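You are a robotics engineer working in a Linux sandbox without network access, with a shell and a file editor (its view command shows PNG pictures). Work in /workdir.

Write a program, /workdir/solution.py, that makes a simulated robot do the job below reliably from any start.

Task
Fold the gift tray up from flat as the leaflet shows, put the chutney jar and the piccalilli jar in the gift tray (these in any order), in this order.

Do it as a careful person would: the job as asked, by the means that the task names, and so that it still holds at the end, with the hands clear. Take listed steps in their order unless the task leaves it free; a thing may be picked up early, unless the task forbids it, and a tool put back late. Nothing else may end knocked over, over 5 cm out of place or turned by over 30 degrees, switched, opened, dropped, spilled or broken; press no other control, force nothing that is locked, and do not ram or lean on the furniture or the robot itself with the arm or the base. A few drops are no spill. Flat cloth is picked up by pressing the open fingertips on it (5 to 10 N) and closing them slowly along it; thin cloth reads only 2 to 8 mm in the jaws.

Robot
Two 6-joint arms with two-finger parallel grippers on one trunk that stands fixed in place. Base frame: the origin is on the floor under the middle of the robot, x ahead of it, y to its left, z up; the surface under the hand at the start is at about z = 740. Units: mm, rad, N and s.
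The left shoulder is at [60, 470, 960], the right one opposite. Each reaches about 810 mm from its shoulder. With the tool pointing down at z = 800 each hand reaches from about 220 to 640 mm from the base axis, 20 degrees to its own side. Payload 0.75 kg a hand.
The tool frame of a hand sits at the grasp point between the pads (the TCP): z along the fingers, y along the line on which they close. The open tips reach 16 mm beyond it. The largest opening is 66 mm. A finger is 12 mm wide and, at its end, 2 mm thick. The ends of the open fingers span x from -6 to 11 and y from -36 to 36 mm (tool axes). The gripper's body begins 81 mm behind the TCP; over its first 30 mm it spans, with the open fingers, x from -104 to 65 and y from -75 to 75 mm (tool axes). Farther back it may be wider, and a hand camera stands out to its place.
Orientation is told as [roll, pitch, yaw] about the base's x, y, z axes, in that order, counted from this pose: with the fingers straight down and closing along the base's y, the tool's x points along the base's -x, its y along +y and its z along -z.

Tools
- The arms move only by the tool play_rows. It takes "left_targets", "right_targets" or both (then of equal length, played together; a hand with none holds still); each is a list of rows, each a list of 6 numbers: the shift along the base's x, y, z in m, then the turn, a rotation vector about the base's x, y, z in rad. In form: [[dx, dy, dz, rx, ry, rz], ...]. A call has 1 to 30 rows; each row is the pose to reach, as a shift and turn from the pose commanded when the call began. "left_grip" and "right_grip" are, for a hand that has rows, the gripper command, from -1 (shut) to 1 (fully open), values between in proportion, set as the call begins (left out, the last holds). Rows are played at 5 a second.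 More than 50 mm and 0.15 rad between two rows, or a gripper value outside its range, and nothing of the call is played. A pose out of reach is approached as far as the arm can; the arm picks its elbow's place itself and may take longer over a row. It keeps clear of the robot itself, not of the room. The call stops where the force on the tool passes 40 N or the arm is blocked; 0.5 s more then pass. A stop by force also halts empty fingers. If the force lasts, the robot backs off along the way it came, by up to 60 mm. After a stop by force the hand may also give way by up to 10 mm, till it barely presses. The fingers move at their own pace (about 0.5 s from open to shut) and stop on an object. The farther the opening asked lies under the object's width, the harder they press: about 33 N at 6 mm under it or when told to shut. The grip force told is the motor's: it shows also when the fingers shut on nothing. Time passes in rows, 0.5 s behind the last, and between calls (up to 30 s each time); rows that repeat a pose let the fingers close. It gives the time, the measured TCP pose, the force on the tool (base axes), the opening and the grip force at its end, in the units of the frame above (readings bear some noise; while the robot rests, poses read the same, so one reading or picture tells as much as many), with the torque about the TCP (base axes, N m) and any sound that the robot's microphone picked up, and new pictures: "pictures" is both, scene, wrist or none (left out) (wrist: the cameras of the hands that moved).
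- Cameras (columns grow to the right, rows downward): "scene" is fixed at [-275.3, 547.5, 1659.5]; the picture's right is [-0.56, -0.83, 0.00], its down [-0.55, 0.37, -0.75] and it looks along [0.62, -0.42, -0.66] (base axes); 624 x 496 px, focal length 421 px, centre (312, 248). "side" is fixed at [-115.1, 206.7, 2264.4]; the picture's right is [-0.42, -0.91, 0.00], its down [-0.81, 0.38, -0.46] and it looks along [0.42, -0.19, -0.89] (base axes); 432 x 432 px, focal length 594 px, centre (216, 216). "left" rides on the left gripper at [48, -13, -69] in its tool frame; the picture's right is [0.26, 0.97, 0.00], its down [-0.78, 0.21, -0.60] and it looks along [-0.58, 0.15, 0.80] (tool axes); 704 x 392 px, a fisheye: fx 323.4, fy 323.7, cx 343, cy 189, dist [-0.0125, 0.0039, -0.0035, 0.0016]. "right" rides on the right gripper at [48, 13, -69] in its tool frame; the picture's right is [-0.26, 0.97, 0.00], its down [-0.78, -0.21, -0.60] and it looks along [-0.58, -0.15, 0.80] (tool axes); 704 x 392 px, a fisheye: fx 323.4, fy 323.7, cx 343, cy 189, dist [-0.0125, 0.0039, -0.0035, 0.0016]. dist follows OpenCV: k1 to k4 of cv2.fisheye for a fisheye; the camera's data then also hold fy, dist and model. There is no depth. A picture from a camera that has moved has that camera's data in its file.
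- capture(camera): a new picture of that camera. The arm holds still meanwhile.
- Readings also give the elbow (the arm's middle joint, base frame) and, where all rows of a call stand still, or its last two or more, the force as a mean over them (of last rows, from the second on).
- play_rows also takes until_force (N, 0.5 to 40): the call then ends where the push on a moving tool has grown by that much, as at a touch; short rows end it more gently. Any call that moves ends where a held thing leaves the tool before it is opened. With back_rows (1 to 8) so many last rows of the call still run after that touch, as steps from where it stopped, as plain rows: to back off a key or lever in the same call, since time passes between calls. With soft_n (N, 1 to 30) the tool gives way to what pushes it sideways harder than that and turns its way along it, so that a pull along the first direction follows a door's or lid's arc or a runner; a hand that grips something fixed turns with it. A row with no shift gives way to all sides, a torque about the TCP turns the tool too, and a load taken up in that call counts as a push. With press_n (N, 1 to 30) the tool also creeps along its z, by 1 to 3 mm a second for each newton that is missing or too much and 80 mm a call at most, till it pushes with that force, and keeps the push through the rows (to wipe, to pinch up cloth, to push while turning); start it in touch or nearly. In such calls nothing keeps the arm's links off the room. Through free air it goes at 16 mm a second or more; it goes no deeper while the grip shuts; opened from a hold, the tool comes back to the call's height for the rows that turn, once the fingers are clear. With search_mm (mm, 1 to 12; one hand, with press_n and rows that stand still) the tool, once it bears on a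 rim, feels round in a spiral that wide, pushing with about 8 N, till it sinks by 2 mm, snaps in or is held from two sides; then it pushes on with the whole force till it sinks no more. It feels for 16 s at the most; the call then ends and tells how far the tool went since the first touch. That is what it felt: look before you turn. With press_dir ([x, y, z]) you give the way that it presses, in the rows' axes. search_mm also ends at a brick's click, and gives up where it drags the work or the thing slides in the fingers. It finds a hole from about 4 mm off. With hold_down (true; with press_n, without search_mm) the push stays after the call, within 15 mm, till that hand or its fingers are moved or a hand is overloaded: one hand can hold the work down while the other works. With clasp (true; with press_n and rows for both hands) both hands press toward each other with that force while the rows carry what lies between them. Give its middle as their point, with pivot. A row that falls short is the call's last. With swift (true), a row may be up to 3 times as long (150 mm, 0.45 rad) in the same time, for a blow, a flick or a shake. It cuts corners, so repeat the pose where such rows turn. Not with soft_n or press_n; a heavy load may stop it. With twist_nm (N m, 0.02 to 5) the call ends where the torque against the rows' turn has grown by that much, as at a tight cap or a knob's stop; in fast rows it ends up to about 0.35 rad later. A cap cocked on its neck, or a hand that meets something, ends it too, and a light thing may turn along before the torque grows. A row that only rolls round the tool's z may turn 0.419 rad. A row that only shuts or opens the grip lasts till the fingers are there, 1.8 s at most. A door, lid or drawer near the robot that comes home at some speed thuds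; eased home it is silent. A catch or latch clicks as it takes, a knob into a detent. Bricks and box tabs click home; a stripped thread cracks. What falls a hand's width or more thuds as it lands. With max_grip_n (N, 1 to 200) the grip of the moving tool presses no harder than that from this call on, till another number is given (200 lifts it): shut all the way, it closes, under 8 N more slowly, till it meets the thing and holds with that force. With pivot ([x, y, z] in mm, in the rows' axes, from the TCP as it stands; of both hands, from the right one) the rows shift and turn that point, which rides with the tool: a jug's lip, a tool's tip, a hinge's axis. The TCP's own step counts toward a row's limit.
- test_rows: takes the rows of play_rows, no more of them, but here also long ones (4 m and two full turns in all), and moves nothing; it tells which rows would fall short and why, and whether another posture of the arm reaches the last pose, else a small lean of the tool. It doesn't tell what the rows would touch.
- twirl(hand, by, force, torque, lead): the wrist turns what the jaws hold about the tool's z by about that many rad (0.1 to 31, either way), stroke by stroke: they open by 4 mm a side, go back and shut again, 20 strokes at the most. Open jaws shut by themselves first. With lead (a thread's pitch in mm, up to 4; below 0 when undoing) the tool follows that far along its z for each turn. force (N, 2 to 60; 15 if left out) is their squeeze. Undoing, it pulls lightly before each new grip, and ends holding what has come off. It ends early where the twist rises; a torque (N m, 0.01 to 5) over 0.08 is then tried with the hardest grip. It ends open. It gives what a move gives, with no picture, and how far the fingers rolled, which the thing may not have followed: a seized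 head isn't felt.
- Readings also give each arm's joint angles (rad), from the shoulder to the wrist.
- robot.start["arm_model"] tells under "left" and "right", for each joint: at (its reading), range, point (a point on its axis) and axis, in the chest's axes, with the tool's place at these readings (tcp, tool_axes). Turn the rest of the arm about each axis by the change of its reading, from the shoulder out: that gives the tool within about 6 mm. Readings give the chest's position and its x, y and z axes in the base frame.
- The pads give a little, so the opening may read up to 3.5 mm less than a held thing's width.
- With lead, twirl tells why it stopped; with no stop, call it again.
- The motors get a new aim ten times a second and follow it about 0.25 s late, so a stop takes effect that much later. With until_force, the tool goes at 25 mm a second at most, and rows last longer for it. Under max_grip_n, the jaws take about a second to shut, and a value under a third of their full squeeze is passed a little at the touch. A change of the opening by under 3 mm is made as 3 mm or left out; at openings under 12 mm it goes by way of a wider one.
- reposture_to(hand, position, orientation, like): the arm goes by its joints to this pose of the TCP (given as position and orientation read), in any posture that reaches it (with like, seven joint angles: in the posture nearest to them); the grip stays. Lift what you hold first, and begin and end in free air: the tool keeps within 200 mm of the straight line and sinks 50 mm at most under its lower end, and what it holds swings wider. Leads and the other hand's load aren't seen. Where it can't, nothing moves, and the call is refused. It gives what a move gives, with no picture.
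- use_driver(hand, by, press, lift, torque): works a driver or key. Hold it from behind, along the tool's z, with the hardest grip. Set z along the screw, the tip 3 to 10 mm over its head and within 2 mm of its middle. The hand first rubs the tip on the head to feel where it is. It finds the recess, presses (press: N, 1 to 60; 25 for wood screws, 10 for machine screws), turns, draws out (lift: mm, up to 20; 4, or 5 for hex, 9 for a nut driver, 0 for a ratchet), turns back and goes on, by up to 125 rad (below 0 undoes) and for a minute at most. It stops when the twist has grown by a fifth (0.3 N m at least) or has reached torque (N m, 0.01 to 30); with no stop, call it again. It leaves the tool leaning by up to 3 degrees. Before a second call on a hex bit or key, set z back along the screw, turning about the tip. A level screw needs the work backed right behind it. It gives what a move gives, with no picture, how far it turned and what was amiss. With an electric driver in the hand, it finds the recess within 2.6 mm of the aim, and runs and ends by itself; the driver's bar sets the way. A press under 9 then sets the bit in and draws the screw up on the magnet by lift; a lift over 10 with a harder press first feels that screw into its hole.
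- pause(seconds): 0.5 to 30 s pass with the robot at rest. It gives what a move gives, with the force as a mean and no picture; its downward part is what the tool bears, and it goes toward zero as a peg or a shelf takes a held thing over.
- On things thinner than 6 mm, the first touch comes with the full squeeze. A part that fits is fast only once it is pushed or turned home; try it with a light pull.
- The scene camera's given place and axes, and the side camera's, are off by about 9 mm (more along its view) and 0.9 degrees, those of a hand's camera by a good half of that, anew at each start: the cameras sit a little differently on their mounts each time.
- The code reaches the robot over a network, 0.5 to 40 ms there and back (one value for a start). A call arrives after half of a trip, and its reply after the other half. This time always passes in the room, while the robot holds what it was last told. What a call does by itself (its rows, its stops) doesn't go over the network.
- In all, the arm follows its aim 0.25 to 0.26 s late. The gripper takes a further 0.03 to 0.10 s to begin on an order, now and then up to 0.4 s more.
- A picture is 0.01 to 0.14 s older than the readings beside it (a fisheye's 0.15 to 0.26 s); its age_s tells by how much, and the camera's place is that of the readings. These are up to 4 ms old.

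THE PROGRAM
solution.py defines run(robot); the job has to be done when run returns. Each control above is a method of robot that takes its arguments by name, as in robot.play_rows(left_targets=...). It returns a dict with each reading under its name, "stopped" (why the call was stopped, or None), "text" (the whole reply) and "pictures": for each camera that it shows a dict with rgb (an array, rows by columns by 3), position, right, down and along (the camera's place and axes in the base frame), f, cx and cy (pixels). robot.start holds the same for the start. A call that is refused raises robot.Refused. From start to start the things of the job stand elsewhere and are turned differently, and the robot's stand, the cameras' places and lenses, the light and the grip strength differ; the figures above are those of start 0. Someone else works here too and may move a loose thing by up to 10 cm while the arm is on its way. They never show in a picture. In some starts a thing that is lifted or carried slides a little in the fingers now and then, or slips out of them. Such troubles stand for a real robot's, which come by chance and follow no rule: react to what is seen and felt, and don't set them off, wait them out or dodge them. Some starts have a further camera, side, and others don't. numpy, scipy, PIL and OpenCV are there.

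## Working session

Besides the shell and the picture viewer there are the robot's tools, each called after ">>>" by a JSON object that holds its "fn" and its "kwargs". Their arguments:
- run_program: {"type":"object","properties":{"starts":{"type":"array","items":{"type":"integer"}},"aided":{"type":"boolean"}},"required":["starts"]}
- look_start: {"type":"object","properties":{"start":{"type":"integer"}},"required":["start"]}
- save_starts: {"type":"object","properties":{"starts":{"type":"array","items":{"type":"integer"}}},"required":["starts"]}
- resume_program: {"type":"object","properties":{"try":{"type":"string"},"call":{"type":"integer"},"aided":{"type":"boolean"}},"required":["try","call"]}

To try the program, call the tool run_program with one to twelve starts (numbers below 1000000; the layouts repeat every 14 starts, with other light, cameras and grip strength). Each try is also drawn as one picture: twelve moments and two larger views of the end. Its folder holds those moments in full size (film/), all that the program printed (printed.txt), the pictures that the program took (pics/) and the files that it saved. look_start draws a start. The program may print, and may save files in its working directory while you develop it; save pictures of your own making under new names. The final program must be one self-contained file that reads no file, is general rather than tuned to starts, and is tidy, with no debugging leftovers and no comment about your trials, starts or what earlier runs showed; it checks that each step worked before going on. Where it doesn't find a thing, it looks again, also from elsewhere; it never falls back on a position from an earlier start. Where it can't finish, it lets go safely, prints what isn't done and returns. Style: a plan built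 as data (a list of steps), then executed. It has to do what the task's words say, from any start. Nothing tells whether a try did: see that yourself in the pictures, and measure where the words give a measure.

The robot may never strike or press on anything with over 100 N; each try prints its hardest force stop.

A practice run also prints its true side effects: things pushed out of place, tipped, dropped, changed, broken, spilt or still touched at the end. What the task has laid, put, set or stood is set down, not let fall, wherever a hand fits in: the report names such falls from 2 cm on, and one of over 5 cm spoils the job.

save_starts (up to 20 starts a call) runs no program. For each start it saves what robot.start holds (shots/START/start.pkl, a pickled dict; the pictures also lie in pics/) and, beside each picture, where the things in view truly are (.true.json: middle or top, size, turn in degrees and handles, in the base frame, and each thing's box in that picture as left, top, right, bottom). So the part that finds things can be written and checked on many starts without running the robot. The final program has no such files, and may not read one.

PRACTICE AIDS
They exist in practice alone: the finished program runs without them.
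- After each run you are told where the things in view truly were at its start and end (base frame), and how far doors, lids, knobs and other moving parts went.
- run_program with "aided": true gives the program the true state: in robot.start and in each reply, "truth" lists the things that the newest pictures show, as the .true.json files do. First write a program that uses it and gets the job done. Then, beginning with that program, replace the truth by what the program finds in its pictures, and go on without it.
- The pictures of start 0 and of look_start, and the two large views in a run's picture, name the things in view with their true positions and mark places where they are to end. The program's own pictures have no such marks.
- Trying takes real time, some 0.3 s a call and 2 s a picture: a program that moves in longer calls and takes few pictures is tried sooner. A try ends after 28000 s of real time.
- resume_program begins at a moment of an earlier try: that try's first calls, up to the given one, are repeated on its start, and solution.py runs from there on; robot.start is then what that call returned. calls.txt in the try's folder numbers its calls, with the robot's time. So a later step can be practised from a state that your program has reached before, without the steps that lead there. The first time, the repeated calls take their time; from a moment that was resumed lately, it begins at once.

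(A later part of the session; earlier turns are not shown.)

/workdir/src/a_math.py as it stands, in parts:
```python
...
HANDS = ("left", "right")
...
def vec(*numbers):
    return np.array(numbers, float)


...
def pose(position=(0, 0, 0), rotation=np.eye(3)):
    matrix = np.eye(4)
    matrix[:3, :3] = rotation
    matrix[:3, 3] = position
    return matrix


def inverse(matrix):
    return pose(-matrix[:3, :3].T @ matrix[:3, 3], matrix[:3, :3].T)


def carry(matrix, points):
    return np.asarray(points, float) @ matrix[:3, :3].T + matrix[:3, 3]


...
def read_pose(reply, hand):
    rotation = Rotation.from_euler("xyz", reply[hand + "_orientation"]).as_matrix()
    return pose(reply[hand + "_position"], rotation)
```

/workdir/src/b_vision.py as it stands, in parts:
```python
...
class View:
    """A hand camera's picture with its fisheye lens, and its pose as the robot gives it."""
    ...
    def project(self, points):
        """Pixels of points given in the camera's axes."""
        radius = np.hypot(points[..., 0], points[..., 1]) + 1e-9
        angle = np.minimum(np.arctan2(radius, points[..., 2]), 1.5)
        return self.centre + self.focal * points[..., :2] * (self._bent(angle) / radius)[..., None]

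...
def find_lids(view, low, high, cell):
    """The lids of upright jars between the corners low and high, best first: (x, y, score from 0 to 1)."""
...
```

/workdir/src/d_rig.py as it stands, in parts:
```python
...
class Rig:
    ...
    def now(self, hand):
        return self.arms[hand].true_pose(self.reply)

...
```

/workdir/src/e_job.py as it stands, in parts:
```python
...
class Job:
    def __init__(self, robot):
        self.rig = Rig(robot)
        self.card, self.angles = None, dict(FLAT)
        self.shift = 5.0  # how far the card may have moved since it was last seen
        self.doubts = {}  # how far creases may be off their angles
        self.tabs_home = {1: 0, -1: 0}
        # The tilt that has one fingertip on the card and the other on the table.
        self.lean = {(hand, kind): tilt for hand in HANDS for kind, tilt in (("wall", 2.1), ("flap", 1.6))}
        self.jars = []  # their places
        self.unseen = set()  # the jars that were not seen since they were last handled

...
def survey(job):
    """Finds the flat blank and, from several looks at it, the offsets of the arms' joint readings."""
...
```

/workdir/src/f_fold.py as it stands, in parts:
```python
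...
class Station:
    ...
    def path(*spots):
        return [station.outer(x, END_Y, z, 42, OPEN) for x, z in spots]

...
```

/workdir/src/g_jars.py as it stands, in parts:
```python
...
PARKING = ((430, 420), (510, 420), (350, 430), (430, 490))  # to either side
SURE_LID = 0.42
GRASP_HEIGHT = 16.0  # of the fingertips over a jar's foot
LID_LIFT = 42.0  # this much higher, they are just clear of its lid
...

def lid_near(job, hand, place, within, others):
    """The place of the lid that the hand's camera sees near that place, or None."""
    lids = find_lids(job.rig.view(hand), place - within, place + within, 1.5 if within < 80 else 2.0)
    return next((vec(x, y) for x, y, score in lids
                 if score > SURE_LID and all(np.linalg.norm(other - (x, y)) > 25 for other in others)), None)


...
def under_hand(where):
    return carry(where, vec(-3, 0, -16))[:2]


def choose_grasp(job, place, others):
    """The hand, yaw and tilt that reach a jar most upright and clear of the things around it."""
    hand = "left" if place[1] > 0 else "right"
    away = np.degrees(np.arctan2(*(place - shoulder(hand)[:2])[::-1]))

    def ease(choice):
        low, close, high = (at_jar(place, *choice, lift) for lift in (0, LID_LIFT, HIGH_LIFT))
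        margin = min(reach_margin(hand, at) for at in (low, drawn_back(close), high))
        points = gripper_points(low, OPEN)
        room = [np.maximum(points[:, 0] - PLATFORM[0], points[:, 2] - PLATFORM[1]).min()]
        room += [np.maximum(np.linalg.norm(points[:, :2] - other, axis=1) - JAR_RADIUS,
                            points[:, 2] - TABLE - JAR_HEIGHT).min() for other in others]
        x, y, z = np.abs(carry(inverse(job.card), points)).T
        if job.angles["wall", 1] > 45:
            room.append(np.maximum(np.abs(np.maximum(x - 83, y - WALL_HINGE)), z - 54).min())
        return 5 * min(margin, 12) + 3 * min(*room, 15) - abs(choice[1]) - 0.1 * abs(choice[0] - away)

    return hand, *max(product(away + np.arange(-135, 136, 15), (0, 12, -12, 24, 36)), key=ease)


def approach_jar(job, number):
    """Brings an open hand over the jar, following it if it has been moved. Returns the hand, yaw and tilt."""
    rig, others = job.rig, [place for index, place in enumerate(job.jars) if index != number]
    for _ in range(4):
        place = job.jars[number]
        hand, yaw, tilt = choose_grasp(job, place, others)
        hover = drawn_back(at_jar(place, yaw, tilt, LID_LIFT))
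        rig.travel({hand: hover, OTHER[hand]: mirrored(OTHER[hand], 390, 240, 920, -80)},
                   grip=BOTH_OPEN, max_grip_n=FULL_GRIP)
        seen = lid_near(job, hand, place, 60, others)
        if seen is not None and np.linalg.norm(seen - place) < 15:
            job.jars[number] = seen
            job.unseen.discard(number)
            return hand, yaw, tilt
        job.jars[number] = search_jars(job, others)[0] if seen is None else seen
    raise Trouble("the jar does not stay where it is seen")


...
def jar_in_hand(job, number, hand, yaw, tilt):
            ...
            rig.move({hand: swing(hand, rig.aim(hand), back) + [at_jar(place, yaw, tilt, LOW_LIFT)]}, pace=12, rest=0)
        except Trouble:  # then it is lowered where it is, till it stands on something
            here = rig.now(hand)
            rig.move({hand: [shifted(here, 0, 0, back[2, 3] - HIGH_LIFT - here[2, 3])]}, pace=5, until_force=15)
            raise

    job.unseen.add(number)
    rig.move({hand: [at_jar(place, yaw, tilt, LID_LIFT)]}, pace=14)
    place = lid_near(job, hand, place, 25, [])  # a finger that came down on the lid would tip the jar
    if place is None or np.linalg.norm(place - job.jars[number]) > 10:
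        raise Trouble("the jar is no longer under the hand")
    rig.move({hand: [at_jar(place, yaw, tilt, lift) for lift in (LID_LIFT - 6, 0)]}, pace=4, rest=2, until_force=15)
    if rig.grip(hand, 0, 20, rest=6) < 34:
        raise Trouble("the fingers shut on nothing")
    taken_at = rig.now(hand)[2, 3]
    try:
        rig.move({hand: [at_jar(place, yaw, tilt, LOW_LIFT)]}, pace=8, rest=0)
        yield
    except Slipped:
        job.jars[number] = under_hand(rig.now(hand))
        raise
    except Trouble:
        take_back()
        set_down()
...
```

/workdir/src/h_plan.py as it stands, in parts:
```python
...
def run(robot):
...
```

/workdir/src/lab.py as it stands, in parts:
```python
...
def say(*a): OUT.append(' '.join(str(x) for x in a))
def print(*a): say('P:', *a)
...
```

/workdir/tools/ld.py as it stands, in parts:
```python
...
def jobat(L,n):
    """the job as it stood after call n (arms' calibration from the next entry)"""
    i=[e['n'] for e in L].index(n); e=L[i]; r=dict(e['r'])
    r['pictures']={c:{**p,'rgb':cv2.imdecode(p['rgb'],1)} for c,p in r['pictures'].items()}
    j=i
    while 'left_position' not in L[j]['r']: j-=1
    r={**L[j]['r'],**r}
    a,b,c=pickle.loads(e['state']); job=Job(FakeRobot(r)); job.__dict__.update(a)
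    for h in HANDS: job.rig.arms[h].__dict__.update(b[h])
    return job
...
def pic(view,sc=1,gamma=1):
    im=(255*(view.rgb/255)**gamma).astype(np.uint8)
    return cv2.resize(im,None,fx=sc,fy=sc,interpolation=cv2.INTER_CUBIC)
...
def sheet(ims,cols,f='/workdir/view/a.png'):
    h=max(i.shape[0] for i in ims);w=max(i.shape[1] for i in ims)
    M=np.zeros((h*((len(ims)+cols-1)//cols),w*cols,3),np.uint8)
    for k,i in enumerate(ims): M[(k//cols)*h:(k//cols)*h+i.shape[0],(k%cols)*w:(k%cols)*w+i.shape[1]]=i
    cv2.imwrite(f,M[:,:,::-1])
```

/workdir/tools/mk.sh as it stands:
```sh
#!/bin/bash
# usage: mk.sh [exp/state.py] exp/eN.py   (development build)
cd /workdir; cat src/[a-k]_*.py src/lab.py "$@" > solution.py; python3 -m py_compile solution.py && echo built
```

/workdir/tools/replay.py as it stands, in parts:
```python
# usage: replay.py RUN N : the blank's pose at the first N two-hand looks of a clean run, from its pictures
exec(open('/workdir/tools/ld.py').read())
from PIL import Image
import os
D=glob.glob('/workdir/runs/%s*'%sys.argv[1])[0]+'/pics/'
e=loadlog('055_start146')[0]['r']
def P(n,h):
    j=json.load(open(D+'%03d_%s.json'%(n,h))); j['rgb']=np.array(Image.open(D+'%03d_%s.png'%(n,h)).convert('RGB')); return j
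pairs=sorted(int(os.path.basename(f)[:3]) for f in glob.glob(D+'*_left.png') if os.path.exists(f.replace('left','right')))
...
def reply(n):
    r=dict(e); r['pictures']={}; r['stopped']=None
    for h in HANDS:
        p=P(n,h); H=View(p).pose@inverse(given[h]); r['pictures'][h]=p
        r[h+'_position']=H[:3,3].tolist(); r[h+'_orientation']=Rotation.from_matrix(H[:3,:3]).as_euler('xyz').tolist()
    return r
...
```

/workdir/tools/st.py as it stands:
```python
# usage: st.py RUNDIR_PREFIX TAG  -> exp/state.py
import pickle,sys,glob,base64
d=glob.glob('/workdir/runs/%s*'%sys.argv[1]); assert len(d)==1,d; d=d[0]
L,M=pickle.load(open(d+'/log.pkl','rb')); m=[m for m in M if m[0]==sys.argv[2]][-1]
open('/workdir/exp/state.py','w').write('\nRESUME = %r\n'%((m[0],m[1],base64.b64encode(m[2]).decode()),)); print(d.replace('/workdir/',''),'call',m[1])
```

>>> {"fn": "save_starts", "kwargs": {"starts": [164,150,151,159,165,172,174,147]}}

```text
shots/164: start.pkl, pics/000_scene.true.json, pics/000_right.true.json, pics/000_left.true.json, pics/000_side.true.json
shots/150: start.pkl, pics/000_scene.true.json, pics/000_right.true.json, pics/000_left.true.json, pics/000_side.true.json
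shots/151: start.pkl, pics/000_scene.true.json, pics/000_right.true.json, pics/000_left.true.json, pics/000_side.true.json
shots/159: start.pkl, pics/000_scene.true.json, pics/000_right.true.json, pics/000_left.true.json, pics/000_side.true.json
shots/165: start.pkl, pics/000_scene.true.json, pics/000_right.true.json, pics/000_left.true.json, pics/000_side.true.json
shots/172: start.pkl, pics/000_scene.true.json, pics/000_right.true.json, pics/000_left.true.json, pics/000_side.true.json
shots/174: start.pkl, pics/000_scene.true.json, pics/000_right.true.json, pics/000_left.true.json, pics/000_side.true.json
shots/147: start.pkl, pics/000_scene.true.json, pics/000_right.true.json, pics/000_left.true.json, pics/000_side.true.json
```

```bash
cd /workdir; cat > tools/rp.py <<'E'
# class Replay(run): the calibrated job of a clean run, rebuilt from its pictures (needs shots/START/start.pkl)
exec(open('/workdir/tools/ld.py').read())
from PIL import Image
import os
class Replay:
    Refused=Exception
    def __init__(s,run):
        s.D=glob.glob('/workdir/runs/%s*'%run)[0]+'/pics/'; s.start=pickle.load(open('/workdir/shots/%s/start.pkl'%run.split('start')[1],'rb'))
        s.given={h:inverse(read_pose(s.start,h))@View(s.start['pictures'][h]).pose for h in HANDS}
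        s.all=sorted({int(os.path.basename(f)[:3]) for f in glob.glob(s.D+'*t.png')})
        s.q=[n for n in s.all if len(s.hands(n))==2][1:]
        s.job=Job(s); survey(s.job); s.last=s.job.rig.reply
    def hands(s,n): return [h for h in HANDS if os.path.exists(s.D+'%03d_%s.png'%(n,h))]
    def reply(s,n):
        r=dict(getattr(s,'last',s.start)); r['pictures']={}; r['stopped']=None
        for h in s.hands(n):
            p=json.load(open(s.D+'%03d_%s.json'%(n,h))); p['rgb']=np.array(Image.open(s.D+'%03d_%s.png'%(n,h)).convert('RGB'))
            H=View(p).pose@inverse(s.given[h]); r['pictures'][h]=p
            r[h+'_position']=H[:3,3].tolist(); r[h+'_orientation']=Rotation.from_matrix(H[:3,:3]).as_euler('xyz').tolist()
        return r
    def play_rows(s,**k): return s.reply(s.q.pop(0))
    def view(s,n,h):
        s.job.rig.reply=s.reply(n); return s.job.rig.view(h)
E
python3 - <<'E'
exec(open('/workdir/tools/rp.py').read())
r=Replay('061_start164'); ims=[]
for n in (13,15,23,25,32,34):
    v=r.view(n,'left'); c=vec(372,233); L=find_lids(v,c-25,c+25,1.5)
    print(n,under_hand(r.job.rig.now('left')),'%.0f'%r.job.rig.now('left')[2,3],[np.round(l,2).tolist() for l in L])
    if n<26:
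        im=pic(v); im[v.usable==0]=im[v.usable==0]//2+np.array([0,0,90],np.uint8)
        for l in L[:1]:
            pts=[(l[0]+21.5*np.cos(a),l[1]+21.5*np.sin(a),785) for a in np.linspace(0,2*np.pi,13)]
            for p in pts: cv2.circle(im,tuple(v.project(carry(inverse(v.pose),vec(*p))).astype(int).tolist()),1,(0,255,0),-1)
        ims.append(im)
sheet(ims,2)
E
```

```text
13 [374.2 242.3] 860 [[374.19, 234.43, 0.63]]
15 [373.7 235.3] 814 [[374.1, 234.31, 0.4]]
23 [374.  234.3] 860 [[374.04, 234.2, 0.61]]
25 [374.2 234.7] 816 [[374.11, 234.43, 0.39]]
32 [374.9 235.6] 860 [[374.08, 234.35, 0.6]]
34 [374.6 235.7] 815 [[374.14, 234.79, 0.39]]
```

View /workdir/view/a.png

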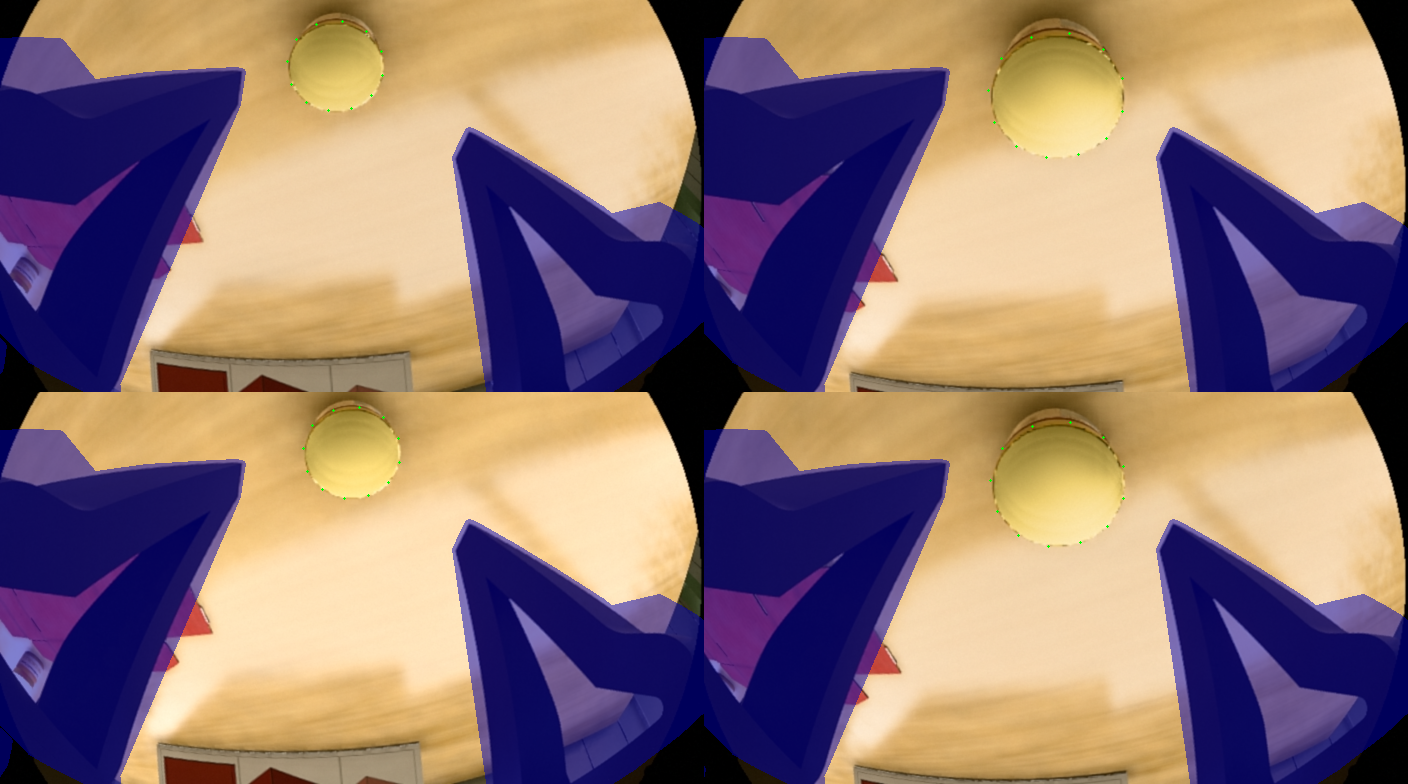

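```bash
cd /workdir; python3 - <<'E'
p='/workdir/tools/rp.py'; s=open(p).read()
s=s.replace("'/workdir/shots/%s/start.pkl'%run.split('start')[1]","'/workdir/shots/164/start.pkl'").replace("        s.job=Job(s)","        s.start=s.reply(0); s.job=Job(s)")
open(p,'w').write(s)
E
cat > tools/lidstats.py <<'E'
exec(open('/workdir/tools/rp.py').read())
from multiprocessing import Pool
def one(run):
    r=Replay(run); out=[]
    for n in r.all:
        hs=r.hands(n)
        if len(hs)!=1: continue
        h=hs[0]; r.job.rig.reply=r.reply(n); H=r.job.rig.now(h); tip=carry(H,vec(-3,0,-16))
        if H[2,2]<0.79 or not 790<tip[2]<852: continue
        low=tip[2]<808
        if not low and not 828<tip[2]: continue
        c=under_hand(H if low else H@pose((0,0,-45))); v=r.job.rig.view(h)
        L=find_lids(v,c-(25 if low else 60),c+(25 if low else 60),1.5)
        out.append((run,n,h,'low' if low else 'hov',round(tip[2]),round(np.degrees(np.arccos(H[2,2]))),c.round().tolist(),[(round(float(np.hypot(l[0]-c[0],l[1]-c[1]))),round(float(l[2]),2)) for l in L]))
    return out
runs=[d.split('/')[-1] for p in sys.argv[1:] for d in sorted(glob.glob('/workdir/runs/%s*'%p))]
with Pool(4) as p: R=sum(p.map(one,runs),[])
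pickle.dump(R,open('/tmp/lidstats.pkl','wb'))
E
nproc; time OMP_NUM_THREADS=1 python3 tools/lidstats.py 054 059 061; python3 - <<'E'
import pickle,numpy as np
R=pickle.load(open('/tmp/lidstats.pkl','rb'))
for k in('low','hov'):
    S=[r for r in R if r[3]==k]; T=sorted((l[1],r[0][-3:],r[1]) for r in S for l in r[7][:1] if l[0]<15)
    print(k,len(S),len(T),'lowest',T[:22],'median',T[len(T)//2])
    print(' none near:',[(r[0][-3:],r[1],r[5],r[7]) for r in S if not any(l[0]<15 for l in r[7])][:30])
    print(' others',sorted([(l[1],l[0],r[0][-3:],r[1]) for r in S for l in r[7][1:]])[::-1][:14])
E
```

```text
2
low 132 125 lowest [(0.13, '160', 298), (0.39, '164', 15), (0.39, '164', 25), (0.39, '164', 44), (0.39, '164', 53), (0.4, '164', 34), (0.55, '159', 14), (0.56, '149', 286), (0.56, '159', 279), (0.57, '172', 16), (0.58, '152', 323), (0.59, '143', 16), (0.6, '147', 33), (0.6, '168', 250), (0.61, '151', 257), (0.61, '172', 302), (0.62, '161', 38), (0.62, '172', 283), (0.63, '142', 260), (0.63, '143', 281), (0.63, '161', 297), (0.64, '141', 267)] median (0.7, '166', 15)
 none near: [('147', 15, 0, [(19, 0.15)]), ('150', 33, 0, [(20, 0.18)]), ('151', 276, 0, [(24, 0.28), (25, 0.18)]), ('159', 32, 0, [(25, 0.16)]), ('165', 265, 1, [(32, 0.14), (21, 0.13)]), ('172', 34, 0, []), ('174', 288, 0, [(19, 0.12)])]
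 others [(0.18, 25, '151', 276), (0.13, 21, '165', 265)]
hov 298 222 lowest [(0.57, '163', 255), (0.59, '164', 42), (0.6, '149', 284), (0.6, '164', 51), (0.61, '142', 258), (0.61, '151', 255), (0.61, '164', 13), (0.62, '162', 13), (0.62, '162', 254), (0.62, '164', 23), (0.63, '141', 30), (0.63, '164', 32), (0.63, '166', 303), (0.64, '141', 43), (0.65, '141', 26), (0.65, '142', 14), (0.65, '144', 314), (0.65, '156', 288), (0.66, '150', 303), (0.66, '152', 12), (0.66, '152', 26), (0.66, '156', 307)] median (0.73, '138', 282)
 none near: [('138', 80, 30, [(59, 0.12)]), ('138', 111, 30, [(60, 0.12)]), ('139', 57, 30, [(58, 0.13)]), ('139', 90, 30, [(60, 0.15)]), ('140', 68, 30, []), ('140', 108, 30, []), ('141', 72, 30, [(60, 0.14)]), ('141', 103, 30, [(59, 0.11)]), ('142', 74, 30, [(59, 0.17)]), ('142', 105, 30, [(61, 0.1)]), ('143', 65, 30, [(59, 0.13)]), ('143', 101, 30, []), ('144', 77, 30, []), ('144', 117, 30, []), ('145', 98, 30, [(58, 0.13)]), ('145', 130, 30, [(59, 0.17)]), ('147', 23, 0, [(19, 0.15), (42, 0.12)]), ('147', 89, 30, []), ('147', 135, 30, [(55, 0.13)]), ('148', 48, 30, [(63, 0.12)]), ('148', 89, 30, []), ('149', 49, 30, []), ('149', 91, 30, []), ('150', 94, 30, []), ('150', 133, 30, []), ('151', 55, 30, []), ('151', 96, 30, [(58, 0.1)]), ('152', 106, 30, []), ('152', 167, 30, []), ('153', 80, 30, [(60, 0.11)])]
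 others [(0.34, 42, '151', 283), (0.32, 36, '165', 271), (0.3, 51, '148', 26), (0.29, 43, '142', 277), (0.28, 43, '142', 45), (0.27, 80, '140', 16), (0.27, 45, '138', 263), (0.27, 44, '165', 263), (0.27, 43, '165', 263), (0.27, 40, '143', 27), (0.26, 48, '141', 265), (0.26, 43, '145', 31), (0.26, 42, '151', 283), (0.25, 44, '171', 14)]
real	0m35.069s
user	1m5.936s
sys	0m2.848s
```

```bash
cd /workdir; python3 - <<'E'
p='/workdir/src/g_jars.py'; s=open(p).read()
for a,b in (
('SURE_LID = 0.42\n','SURE_LID, LIKELY_LID = 0.42, 0.28  # the scores that find a lid, and that confirm one where it was just seen\n'
 'SWIVELS = (0, 0, 0, 60, -60, 120, -120)  # glare can hide a lid, so the hand keeps coming from other sides\n'),
('def lid_near(job, hand, place, within, others):','def lid_near(job, hand, place, within, others, least=SURE_LID):'),
('if score > SURE_LID and all(np.linalg.norm(other - (x, y)) > 25','if score > least and all(np.linalg.norm(other - (x, y)) > 25'),
('def choose_grasp(job, place, others):','def choose_grasp(job, place, others, swivel):'),
('0.1 * abs(choice[0] - away)','0.1 * abs(choice[0] - away - swivel)'),
('''        hand, yaw, tilt = choose_grasp(job, place, others)
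''','''        hand, yaw, tilt = choose_grasp(job, place, others, SWIVELS[job.approaches[number] % len(SWIVELS)])
        job.approaches[number] += 1
'''),
('place = lid_near(job, hand, place, 25, [])  #','place = lid_near(job, hand, place, 25, [], LIKELY_LID)  #'),
('''    taken_at = rig.now(hand)[2, 3]
''','''    taken_at, job.approaches[number] = rig.now(hand)[2, 3], 0
'''),
):
    assert s.count(a)==1,a; s=s.replace(a,b)
open(p,'w').write(s)
p='/workdir/src/e_job.py'; s=open(p).read()
a="        self.unseen = set()"
assert s.count(a)==1
s=s.replace(a,"        self.approaches = [0, 0]  # to each jar, since it was last taken\n"+a); open(p,'w').write(s)
E
awk 'length>120' src/[a-k]_*.py
cat > exp/k8.py <<'E'
STOP = 4
LIKELY_LID = 0.45
_cg = choose_grasp
def choose_grasp(job, place, others, swivel):
    r = _cg(job, place, others, swivel); say('   grasp', swivel, r[0], '%.0f' % r[1], r[2]); return r
E
tools/mk.sh exp/k8.py
```

```text
built
```

>>> {"fn": "run_program", "kwargs": {"starts": [164], "aided": true}}

```text
start 164: the program ran to its end; ended at 108 s after 55 calls; force stops 0; side effects: none; picture: runs/063_start164/film.png
truly, at the start (base frame, mm): gift tray middle [372.0, -108.0, 741.0], turned -106.0 degrees; chutney jar middle [372.0, 233.0, 762.0], turned 124.0 degrees; gift tray inside top [376.0, -109.0, 742.0], turned -106.0 degrees; piccalilli jar middle [422.0, -309.0, 762.0], turned -175.0 degrees; gift tray right back ear middle [420.0, -234.0, 741.0], turned to -0.0 degrees (shut 90.0, open 0.0); gift tray right wall top middle [334.0, -243.0, 741.0], turned to -0.0 degrees (shut 90.0, open 0.0); gift tray right outer wall middle [342.0, -216.0, 741.0], turned to 0.0 degrees (shut 90.0, open 0.0); gift tray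 right inner wall middle [326.0, -270.0, 741.0], turned to -0.0 degrees (shut 90.0, open 0.0); gift tray back wall middle [451.0, -131.0, 741.0], turned to -0.0 degrees (shut 90.0, open 0.0); gift tray right front ear middle [265.0, -190.0, 741.0], turned to -0.0 degrees (shut 90.0, open 0.0); gift tray left front ear middle [324.0, 17.0, 741.0], turned to -0.0 degrees (shut 90.0, open 0.0); gift tray front wall middle [293.0, -86.0, 741.0], turned to -0.0 degrees (shut 90.0, open 0.0); gift tray left inner wall middle [417.0, 54.0, 741.0], turned to -0.0 degrees (shut 90.0, open 0.0); gift tray left wall top middle [410.0, 27.0, 741.0], turned to -0.0 degrees (shut 90.0, open 0.0); gift tray left outer wall middle [402.0, 0.0, 741.0], turned to 0.0 degrees (shut 90.0, open 0.0); gift tray left back ear middle [478.0, -26.0, 741.0], turned to 0.0 degrees (shut 90.0, open 0.0)
truly, at the end (base frame, mm): gift tray middle [372.0, -108.0, 741.0], turned -106.0 degrees; gift tray inside top [376.0, -109.0, 742.0], turned -106.0 degrees; piccalilli jar middle [419.0, -420.0, 762.0], turned -175.0 degrees; gift tray right outer wall middle [342.0, -216.0, 741.0], turned to 0.0 degrees (shut 90.0, open 0.0); gift tray right wall top middle [334.0, -243.0, 741.0], turned to -0.0 degrees (shut 90.0, open 0.0); gift tray right back ear middle [420.0, -234.0, 741.0], turned to -0.0 degrees (shut 90.0, open 0.0); gift tray back wall middle [451.0, -131.0, 741.0], turned to -0.0 degrees (shut 90.0, open 0.0); gift tray right front ear middle [265.0, -190.0, 741.0], turned to -0.0 degrees (shut 90.0, open 0.0); gift tray front wall middle [293.0, -86.0, 741.0], turned to -0.0 degrees (shut 90.0, open 0.0); gift tray right inner wall middle [326.0, -270.0, 741.0], turned to -0.0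 degrees (shut 90.0, open 0.0); gift tray left inner wall middle [417.0, 54.0, 741.0], turned to -0.0 degrees (shut 90.0, open 0.0); gift tray left wall top middle [410.0, 27.0, 741.0], turned to -0.0 degrees (shut 90.0, open 0.0); gift tray left front ear middle [324.0, 17.0, 741.0], turned to -0.0 degrees (shut 90.0, open 0.0); gift tray left outer wall middle [402.0, 0.0, 741.0], turned to 0.0 degrees (shut 90.0, open 0.0); gift tray left back ear middle [478.0, -26.0, 741.0], turned to 0.0 degrees (shut 90.0, open 0.0); leaflet middle [797.0, -43.0, 873.0], turned -103.0 degrees
truly, parts that move: gift tray right back ear turns from 90 (shut) to 0 (open) degrees: -0 at the start, -0 to -0 on the way, -0 at the end; gift tray right wall top turns from 90 (shut) to 0 (open) degrees: -0 at the start, -0 to -0 on the way, -0 at the end; gift tray right outer wall turns from 90 (shut) to 0 (open) degrees: 0 at the start, 0 to 0 on the way, 0 at the end; gift tray right inner wall turns from 90 (shut) to 0 (open) degrees: -0 at the start, -0 to -0 on the way, -0 at the end; gift tray back wall turns from 90 (shut) to 0 (open) degrees: -0 at the start, -0 to -0 on the way, -0 at the end; gift tray right front ear turns from 90 (shut) to 0 (open) degrees: -0 at the start, -0 to -0 on the way, -0 at the end; gift tray left front ear turns from 90 (shut) to 0 (open) degrees: -0 at the start, -0 to -0 on the way, -0 at the end; gift tray front wall turns from 90 (shut) to 0 (open) degrees: -0 at the start, -0 to -0 on the way, -0 at the end
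P: Not done: turn a long wall to the right hand; lift the edge of the long wall on the rig
```

```bash
cd /workdir; grep -v "^   L" runs/063_start164/out.txt | cut -c1-130 | sed -n 8,60p; python3 tools/st.py 046_start120 20; cat > exp/k8.py <<'E'
_cg = choose_grasp
_pj = pack_jar
def choose_grasp(job, place, others, swivel):
    swivel = SW[0 if place[1] > 0 else 1]
    r = _cg(job, place, others, swivel); say('   grasp', swivel, r[0], '%.0f' % r[1], r[2]); return r
SW = (120, -120)
E
tools/mk.sh exp/state.py exp/k8.py
```

```text
P: find the jars
   lids6 (373 240 0.60 err 1 7) true 372,233,762 422,-309,762
   lids6 (430 -312 0.49 err 8 -3) true 372,233,762 422,-309,762
## 2 call 7 t=25
P: clear the left jar out of the way
   grasp 0 left -36 0
   lids9 (374 235 0.61 err 19 7) true 355,228,763 422,-309,762
   lids11 true 290,208,762 422,-309,762
P:   the jar is no longer under the hand
P: clear the left jar out of the way
   grasp 0 left -37 0
   lids17 true 290,208,762 422,-309,762
   lids18 true 290,208,762 422,-309,762
   lids18 (430 -313 0.56 err 8 -4) true 290,208,762 422,-309,762
   lids19 (294 209 0.58 err 4 1) true 290,208,762 422,-309,762
   lids19 (431 -306 0.72 err 9 3) true 290,208,762 422,-309,762
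   grasp 0 left -48 0
   lids21 (292 208 0.64 err 2 -0) true 290,208,762 422,-309,762
   lids23 (291 208 0.42 err 1 0) true 290,208,762 422,-309,762
P:   the jar is no longer under the hand
P: clear the left jar out of the way
   grasp 60 left 11 0
   lids29 (292 208 0.65 err 2 -0) true 290,208,762 422,-309,762
   lids31 (291 208 0.51 err 1 -0) true 290,208,762 422,-309,762
   lids40 (353 430 0.65 err 0 3) true 353,427,762 422,-309,762
## 3 call 41 t=83
P: clear the right jar out of the way
   grasp 0 right 23 0
   lids43 (431 -308 0.71 err 9 1) true 353,427,762 422,-309,762
   lids45 (431 -308 0.66 err 9 1) true 353,427,762 422,-309,762
   lids54 (429 -420 0.67 err 10 0) true 353,427,762 419,-420,762
P: Not done: turn a long wall to the right hand; lift the edge of the long wall on the right; raise the long wall on the right; tu
runs/046_start120 call 202
built
```

>>> {"fn": "resume_program", "kwargs": {"try": "046_start120", "call": 202, "aided": true}}

```text
start 120: the program ran to its end; ended at 569 s after 38 calls; force stops 0; side effects: none; picture: runs/064_start120/film.png
truly, at the start (base frame, mm): gift tray middle [422.0, -53.0, 741.0], turned -137.0 degrees; chutney jar middle [514.0, 411.0, 762.0], turned -145.0 degrees; gift tray inside top [425.0, -56.0, 742.0], turned -137.0 degrees; piccalilli jar middle [378.0, -318.0, 762.0], turned 91.0 degrees; gift tray right back ear middle [397.0, -185.0, 741.0], turned to -0.0 degrees (shut 90.0, open 0.0); gift tray right outer wall middle [340.0, -129.0, 741.0], turned to 0.0 degrees (shut 90.0, open 0.0); gift tray right wall top middle [319.0, -148.0, 741.0], turned to -0.0 degrees (shut 90.0, open 0.0); gift tray right inner wall middle [299.0, -167.0, 741.0], turned to -0.0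 degrees (shut 90.0, open 0.0); gift tray back wall middle [478.0, -113.0, 741.0], turned to -0.0 degrees (shut 90.0, open 0.0); gift tray right front ear middle [288.0, -67.0, 741.0], turned to -0.0 degrees (shut 90.0, open 0.0); gift tray front wall middle [366.0, 7.0, 741.0], turned to -0.0 degrees (shut 90.0, open 0.0); gift tray left front ear middle [446.0, 79.0, 741.0], turned to -0.0 degrees (shut 90.0, open 0.0); gift tray left back ear middle [556.0, -39.0, 741.0], turned to 0.0 degrees (shut 90.0, open 0.0); gift tray left outer wall middle [504.0, 23.0, 741.0], turned to 0.0 degrees (shut 90.0, open 0.0); gift tray left wall top middle [525.0, 42.0, 741.0], turned to -0.0 degrees (shut 90.0, open 0.0); gift tray left inner wall middle [545.0, 61.0, 741.0], turned to -0.0 degrees (shut 90.0, open 0.0)
truly, at the end (base frame, mm): gift tray middle [381.0, -5.0, 741.0], turned 89.0 degrees; chutney jar middle [379.0, 30.0, 764.0], turned 9.0 degrees; gift tray inside top [377.0, -5.0, 742.0], turned 89.0 degrees; piccalilli jar middle [379.0, -40.0, 764.0], turned -68.0 degrees; gift tray left wall top middle [379.0, -89.0, 793.0], turned to 89.7 degrees (shut 90.0, open 0.0); gift tray right wall top middle [383.0, 79.0, 793.0], turned to 89.1 degrees (shut 90.0, open 0.0); gift tray left outer wall middle [379.0, -91.0, 767.0], turned to 89.5 degrees (shut 90.0, open 0.0); gift tray left inner wall middle [379.0, -86.0, 767.0], turned to 90.4 degrees (shut 90.0, open 0.0); gift tray right outer wall middle [383.0, 81.0, 767.0], turned to 89.5 degrees (shut 90.0, open 0.0); gift tray right inner wall middle [383.0, 76.0, 767.0], turned to 91.3 degrees (shut 90.0, open 0.0); gift tray right back ear middle [351.0, 79.0, 766.0], turned to 89.5 degrees (shut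 90.0, open 0.0); gift tray left back ear middle [347.0, -88.0, 766.0], turned to 89.5 degrees (shut 90.0, open 0.0); gift tray left front ear middle [411.0, -89.0, 766.0], turned to 89.5 degrees (shut 90.0, open 0.0); gift tray right front ear middle [415.0, 78.0, 766.0], turned to 89.5 degrees (shut 90.0, open 0.0); gift tray back wall middle [325.0, -4.0, 767.0], turned to 89.3 degrees (shut 90.0, open 0.0); gift tray front wall middle [437.0, -6.0, 767.0], turned to 89.3 degrees (shut 90.0, open 0.0)
truly, parts that move: gift tray right back ear turns from 90 (shut) to 0 (open) degrees: -0 at the start, -28 to 152.5 on the way, 89.5 at the end; gift tray right outer wall turns from 90 (shut) to 0 (open) degrees: 0 at the start, -0.2 to 90.5 on the way, 89.5 at the end; gift tray right wall top turns from 90 (shut) to 0 (open) degrees: -0 at the start, -0 to 100.8 on the way, 89.1 at the end; gift tray right inner wall turns from 90 (shut) to 0 (open) degrees: -0 at the start, -0.2 to 106.7 on the way, 91.3 at the end; gift tray back wall turns from 90 (shut) to 0 (open) degrees: -0 at the start, -0 to 150.1 on the way, 89.3 at the end; gift tray right front ear turns from 90 (shut) to 0 (open) degrees: -0 at the start, -24.4 to 158.3 on the way, 89.5 at the end; gift tray front wall turns from 90 (shut) to 0 (open) degrees: -0 at the start, -0.1 to 147.6 on the way, 89.3 at the end; gift tray left front ear turns from 90 (shut) to 0 (open) degrees: -0 at the start, -24.4 to 157.4 on the way, 89.5 at the end
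P: The tray is folded and holds both jars.
```

```bash
cd /workdir; python3 - <<'E'
p='/workdir/src/g_jars.py'; s=open(p).read()
a="SWIVELS = (0, 0, 0, 60, -60, 120, -120)  # glare can hide a lid, so the hand keeps coming from other sides\n"
assert a in s
s=s.replace(a,"SWIVELS = (0, 0, 0, 60, -60, 120, -120)  # of one approach after another, for glare can hide a lid from one side\n")
open(p,'w').write(s)
E
grep grasp runs/064_start120/out.txt; cat src/[a-k]_*.py > solution.py; python3 -m py_compile solution.py && cp solution.py keep/v065.py; awk 'length>120' solution.py; diff keep/v060.py solution.py
```

```text
   grasp 120 left 113 0
   grasp -120 right -112 0
877a878
>         self.approaches = [0, 0]  # to each jar, since it was last taken
1320c1321,1322
< SURE_LID = 0.42
---
> SURE_LID, LIKELY_LID = 0.42, 0.28  # the scores that find a lid, and that confirm one where it was just seen
> SWIVELS = (0, 0, 0, 60, -60, 120, -120)  # of one approach after another, for glare can hide a lid from one side
1344c1346
< def lid_near(job, hand, place, within, others):
---
> def lid_near(job, hand, place, within, others, least=SURE_LID):
1348c1350
<                  if score > SURE_LID and all(np.linalg.norm(other - (x, y)) > 25 for other in others)), None)
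---
>                  if score > least and all(np.linalg.norm(other - (x, y)) > 25 for other in others)), None)
1364c1366
< def choose_grasp(job, place, others):
---
> def choose_grasp(job, place, others, swivel):
1379c1381
<         return 5 * min(margin, 12) + 3 * min(*room, 15) - abs(choice[1]) - 0.1 * abs(choice[0] - away)
---
>         return 5 * min(margin, 12) + 3 * min(*room, 15) - abs(choice[1]) - 0.1 * abs(choice[0] - away - swivel)
1389c1391,1392
<         hand, yaw, tilt = choose_grasp(job, place, others)
---
>         hand, yaw, tilt = choose_grasp(job, place, others, SWIVELS[job.approaches[number] % len(SWIVELS)])
>         job.approaches[number] += 1
1436c1439
<     place = lid_near(job, hand, place, 25, [])  # a finger that came down on the lid would tip the jar
---
>     place = lid_near(job, hand, place, 25, [], LIKELY_LID)  # a finger that came down on the lid would tip the jar
1442c1445
<     taken_at = rig.now(hand)[2, 3]
---
>     taken_at, job.approaches[number] = rig.now(hand)[2, 3], 0
```

>>> {"fn": "run_program", "kwargs": {"starts": [173,175,176,177,178,179,180,181,182,183,184,185]}}

```text
start 173: the program ran to its end; ended at 704 s after 309 calls; force stops 1, the hardest at 40 N; side effects: none; picture: runs/065_start173/film.png
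truly, at the start (base frame, mm): gift tray middle [403.0, -1.0, 741.0], turned 113.0 degrees; chutney jar middle [331.0, 268.0, 762.0], turned -137.0 degrees; gift tray inside top [399.0, -3.0, 742.0], turned 113.0 degrees; piccalilli jar middle [459.0, -294.0, 762.0], turned 138.0 degrees; gift tray right inner wall middle [337.0, 153.0, 741.0], turned to -0.0 degrees (shut 90.0, open 0.0); gift tray right wall top middle [348.0, 128.0, 741.0], turned to -0.0 degrees (shut 90.0, open 0.0); gift tray right outer wall middle [359.0, 102.0, 741.0], turned to 0.0 degrees (shut 90.0, open 0.0); gift tray right back ear middle [286.0, 66.0, 741.0], turned to -0.0 degrees (shut 90.0, open 0.0); gift tray right front ear middle [434.0, 129.0, 741.0], turned to -0.0 degrees (shut 90.0, open 0.0); gift tray left back ear middle [371.0, -132.0, 741.0], turned to 0.0 degrees (shut 90.0, open 0.0); gift tray left inner wall middle [469.0, -156.0, 741.0], turned to -0.0 degrees (shut 90.0, open 0.0); gift tray left wall top middle [458.0, -130.0, 741.0], turned to -0.0 degrees (shut 90.0, open 0.0); gift tray left outer wall middle [447.0, -104.0, 741.0], turned to 0.0 degrees (shut 90.0, open 0.0); gift tray back wall middle [327.0, -34.0, 741.0], turned to -0.0 degrees (shut 90.0, open 0.0); gift tray front wall middle [478.0, 31.0, 741.0], turned to -0.0 degrees (shut 90.0, open 0.0); gift tray left front ear middle [519.0, -69.0, 741.0], turned to -0.0 degrees (shut 90.0, open 0.0)
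truly, at the end (base frame, mm): gift tray middle [377.0, 0.0, 741.0], turned -90.0 degrees; chutney jar middle [379.0, 35.0, 764.0], turned 140.0 degrees; gift tray inside top [381.0, 0.0, 742.0], turned -90.0 degrees; piccalilli jar middle [372.0, -38.0, 764.0], turned -140.0 degrees; gift tray left wall top middle [377.0, 84.0, 793.0], turned to 88.7 degrees (shut 90.0, open 0.0); gift tray right wall top middle [377.0, -83.0, 793.0], turned to 88.8 degrees (shut 90.0, open 0.0); gift tray left outer wall middle [377.0, 86.0, 767.0], turned to 89.5 degrees (shut 90.0, open 0.0); gift tray left inner wall middle [377.0, 82.0, 767.0], turned to 91.7 degrees (shut 90.0, open 0.0); gift tray left front ear middle [345.0, 84.0, 766.0], turned to 89.5 degrees (shut 90.0, open 0.0); gift tray right outer wall middle [377.0, -86.0, 767.0], turned to 89.5 degrees (shut 90.0, open 0.0); gift tray left back ear middle [409.0, 84.0, 766.0], turned to 89.5 degrees (shut 90.0, open 0.0); gift tray right inner wall middle [377.0, -81.0, 767.0], turned to 91.1 degrees (shut 90.0, open 0.0); gift tray right front ear middle [345.0, -83.0, 766.0], turned to 89.5 degrees (shut 90.0, open 0.0); gift tray right back ear middle [409.0, -83.0, 766.0], turned to 89.5 degrees (shut 90.0, open 0.0); gift tray front wall middle [321.0, 0.0, 767.0], turned to 89.0 degrees (shut 90.0, open 0.0); gift tray back wall middle [433.0, 0.0, 767.0], turned to 89.4 degrees (shut 90.0, open 0.0)
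truly, parts that move: gift tray right inner wall turns from 90 (shut) to 0 (open) degrees: -0 at the start, -0.3 to 106.6 on the way, 91.1 at the end; gift tray right wall top turns from 90 (shut) to 0 (open) degrees: -0 at the start, -0 to 103.5 on the way, 88.8 at the end; gift tray right outer wall turns from 90 (shut) to 0 (open) degrees: 0 at the start, -0.2 to 90.6 on the way, 89.5 at the end; gift tray right back ear turns from 90 (shut) to 0 (open) degrees: -0 at the start, -29.6 to 157.5 on the way, 89.5 at the end; gift tray right front ear turns from 90 (shut) to 0 (open) degrees: -0 at the start, -23 to 159.2 on the way, 89.5 at the end; gift tray left back ear turns from 90 (shut) to 0 (open) degrees: 0 at the start, -29.6 to 157.4 on the way, 89.5 at the end; gift tray left inner wall turns from 90 (shut) to 0 (open) degrees: -0 at the start, -0 to 104.6 on the way, 91.7 at the end; gift tray left wall top turns from 90 (shut) to 0 (open) degrees: -0 at the start, -0 to 103.6 on the way, 88.7 at the end
find the flat tray
find the jars
clear the left jar out of the way
clear the right jar out of the way
turn a long wall to the right hand
turn a long wall to the right hand
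turn a long wall to the right hand
lift the edge of the long wall on the right
lift the edge of the long wall on the right
raise the long wall on the right
turn a long wall to the left hand
lift the edge of the long wall on the left
lift the edge of the long wall on the left
raise the long wall on the left
turn the tray's ends to the hands
lift the edge of the flap on the right
lift the edge of the flap on the left
fold in the ears on the right
fold in the ears on the left
square the long walls
lift the end on the right
lift the end on the left
roll over and lock the end on the right
roll over and lock the end on the left
put the left jar in the tray
  stopped in row 13 (left hand): the force on the tool changed by as much as was asked; the commanded pose now lies on the row's line, as far along as the tool got
put the left jar in the tray
put the right jar in the tray
put the right jar in the tray
The tray is folded and holds both jars.

start 175: the program ran to its end; ended at 595 s after 258 calls; force stops 0; side effects: none; picture: runs/065_start175/film.png
truly, at the start (base frame, mm): gift tray middle [424.0, 90.0, 741.0], turned 113.0 degrees; chutney jar middle [506.0, 296.0, 762.0], turned 12.0 degrees; gift tray inside top [420.0, 88.0, 742.0], turned 113.0 degrees; piccalilli jar middle [370.0, -298.0, 762.0], turned -43.0 degrees; gift tray right outer wall middle [380.0, 193.0, 741.0], turned to 0.0 degrees (shut 90.0, open 0.0); gift tray right wall top middle [369.0, 219.0, 741.0], turned to -0.0 degrees (shut 90.0, open 0.0); gift tray right inner wall middle [358.0, 244.0, 741.0], turned to -0.0 degrees (shut 90.0, open 0.0); gift tray right back ear middle [308.0, 158.0, 741.0], turned to -0.0 degrees (shut 90.0, open 0.0); gift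 tray right front ear middle [456.0, 220.0, 741.0], turned to -0.0 degrees (shut 90.0, open 0.0); gift tray back wall middle [348.0, 58.0, 741.0], turned to -0.0 degrees (shut 90.0, open 0.0); gift tray front wall middle [499.0, 121.0, 741.0], turned to -0.0 degrees (shut 90.0, open 0.0); gift tray left back ear middle [392.0, -41.0, 741.0], turned to 0.0 degrees (shut 90.0, open 0.0); gift tray left outer wall middle [467.0, -14.0, 741.0], turned to 0.0 degrees (shut 90.0, open 0.0); gift tray left wall top middle [478.0, -40.0, 741.0], turned to -0.0 degrees (shut 90.0, open 0.0); gift tray left front ear middle [540.0, 21.0, 741.0], turned to -0.0 degrees (shut 90.0, open 0.0); gift tray left inner wall middle [489.0, -65.0, 741.0], turned to -0.0 degrees (shut 90.0, open 0.0)
truly, at the end (base frame, mm): gift tray middle [382.0, 4.0, 741.0], turned -90.0 degrees; chutney jar middle [380.0, 40.0, 764.0], turned -72.0 degrees; gift tray inside top [386.0, 4.0, 742.0], turned -90.0 degrees; piccalilli jar middle [379.0, -29.0, 764.0], turned 39.0 degrees; gift tray right wall top middle [381.0, -80.0, 793.0], turned to 90.2 degrees (shut 90.0, open 0.0); gift tray left wall top middle [382.0, 88.0, 793.0], turned to 90.2 degrees (shut 90.0, open 0.0); gift tray right outer wall middle [381.0, -82.0, 767.0], turned to 89.5 degrees (shut 90.0, open 0.0); gift tray right inner wall middle [381.0, -77.0, 767.0], turned to 89.9 degrees (shut 90.0, open 0.0); gift tray left outer wall middle [382.0, 90.0, 767.0], turned to 89.5 degrees (shut 90.0, open 0.0); gift tray right front ear middle [350.0, -79.0, 766.0], turned to 89.5 degrees (shut 90.0, open 0.0); gift tray left inner wall middle [382.0, 86.0, 767.0], turned to 90.2 degrees (shut 90.0, open 0.0); gift tray right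 back ear middle [413.0, -79.0, 766.0], turned to 89.5 degrees (shut 90.0, open 0.0); gift tray left front ear middle [350.0, 88.0, 766.0], turned to 89.5 degrees (shut 90.0, open 0.0); gift tray left back ear middle [414.0, 88.0, 766.0], turned to 89.5 degrees (shut 90.0, open 0.0); gift tray front wall middle [325.0, 4.0, 767.0], turned to 89.3 degrees (shut 90.0, open 0.0); gift tray back wall middle [438.0, 4.0, 767.0], turned to 89.3 degrees (shut 90.0, open 0.0)
truly, parts that move: gift tray right outer wall turns from 90 (shut) to 0 (open) degrees: 0 at the start, -0.2 to 90.6 on the way, 89.5 at the end; gift tray right wall top turns from 90 (shut) to 0 (open) degrees: -0 at the start, -0 to 102.2 on the way, 90.2 at the end; gift tray right inner wall turns from 90 (shut) to 0 (open) degrees: -0 at the start, -0.5 to 102.8 on the way, 89.9 at the end; gift tray right back ear turns from 90 (shut) to 0 (open) degrees: -0 at the start, -25.7 to 159.5 on the way, 89.5 at the end; gift tray right front ear turns from 90 (shut) to 0 (open) degrees: -0 at the start, -24.4 to 158.9 on the way, 89.5 at the end; gift tray back wall turns from 90 (shut) to 0 (open) degrees: -0 at the start, -0 to 148.1 on the way, 89.3 at the end; gift tray front wall turns from 90 (shut) to 0 (open) degrees: -0 at the start, -0 to 147.6 on the way, 89.3 at the end; gift tray left back ear turns from 90 (shut) to 0 (open) degrees: 0 at the start, -25.7 to 160.2 on the way, 89.5 at the end
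find the flat tray
find the jars
clear the left jar out of the way
clear the right jar out of the way
turn a long wall to the right hand
turn a long wall to the right hand
lift the edge of the long wall on the right
lift the edge of the long wall on the right
raise the long wall on the right
turn a long wall to the left hand
lift the edge of the long wall on the left
raise the long wall on the left
turn the tray's ends to the hands
lift the edge of the flap on the right
lift the edge of the flap on the left
fold in the ears on the right
fold in the ears on the left
square the long walls
lift the end on the right
lift the end on the left
roll over and lock the end on the right
roll over and lock the end on the left
put the left jar in the tray
put the right jar in the tray
The tray is folded and holds both jars.

start 176: the program ran to its end; ended at 576 s after 245 calls; force stops 0; side effects: none; picture: runs/065_start176/film.png
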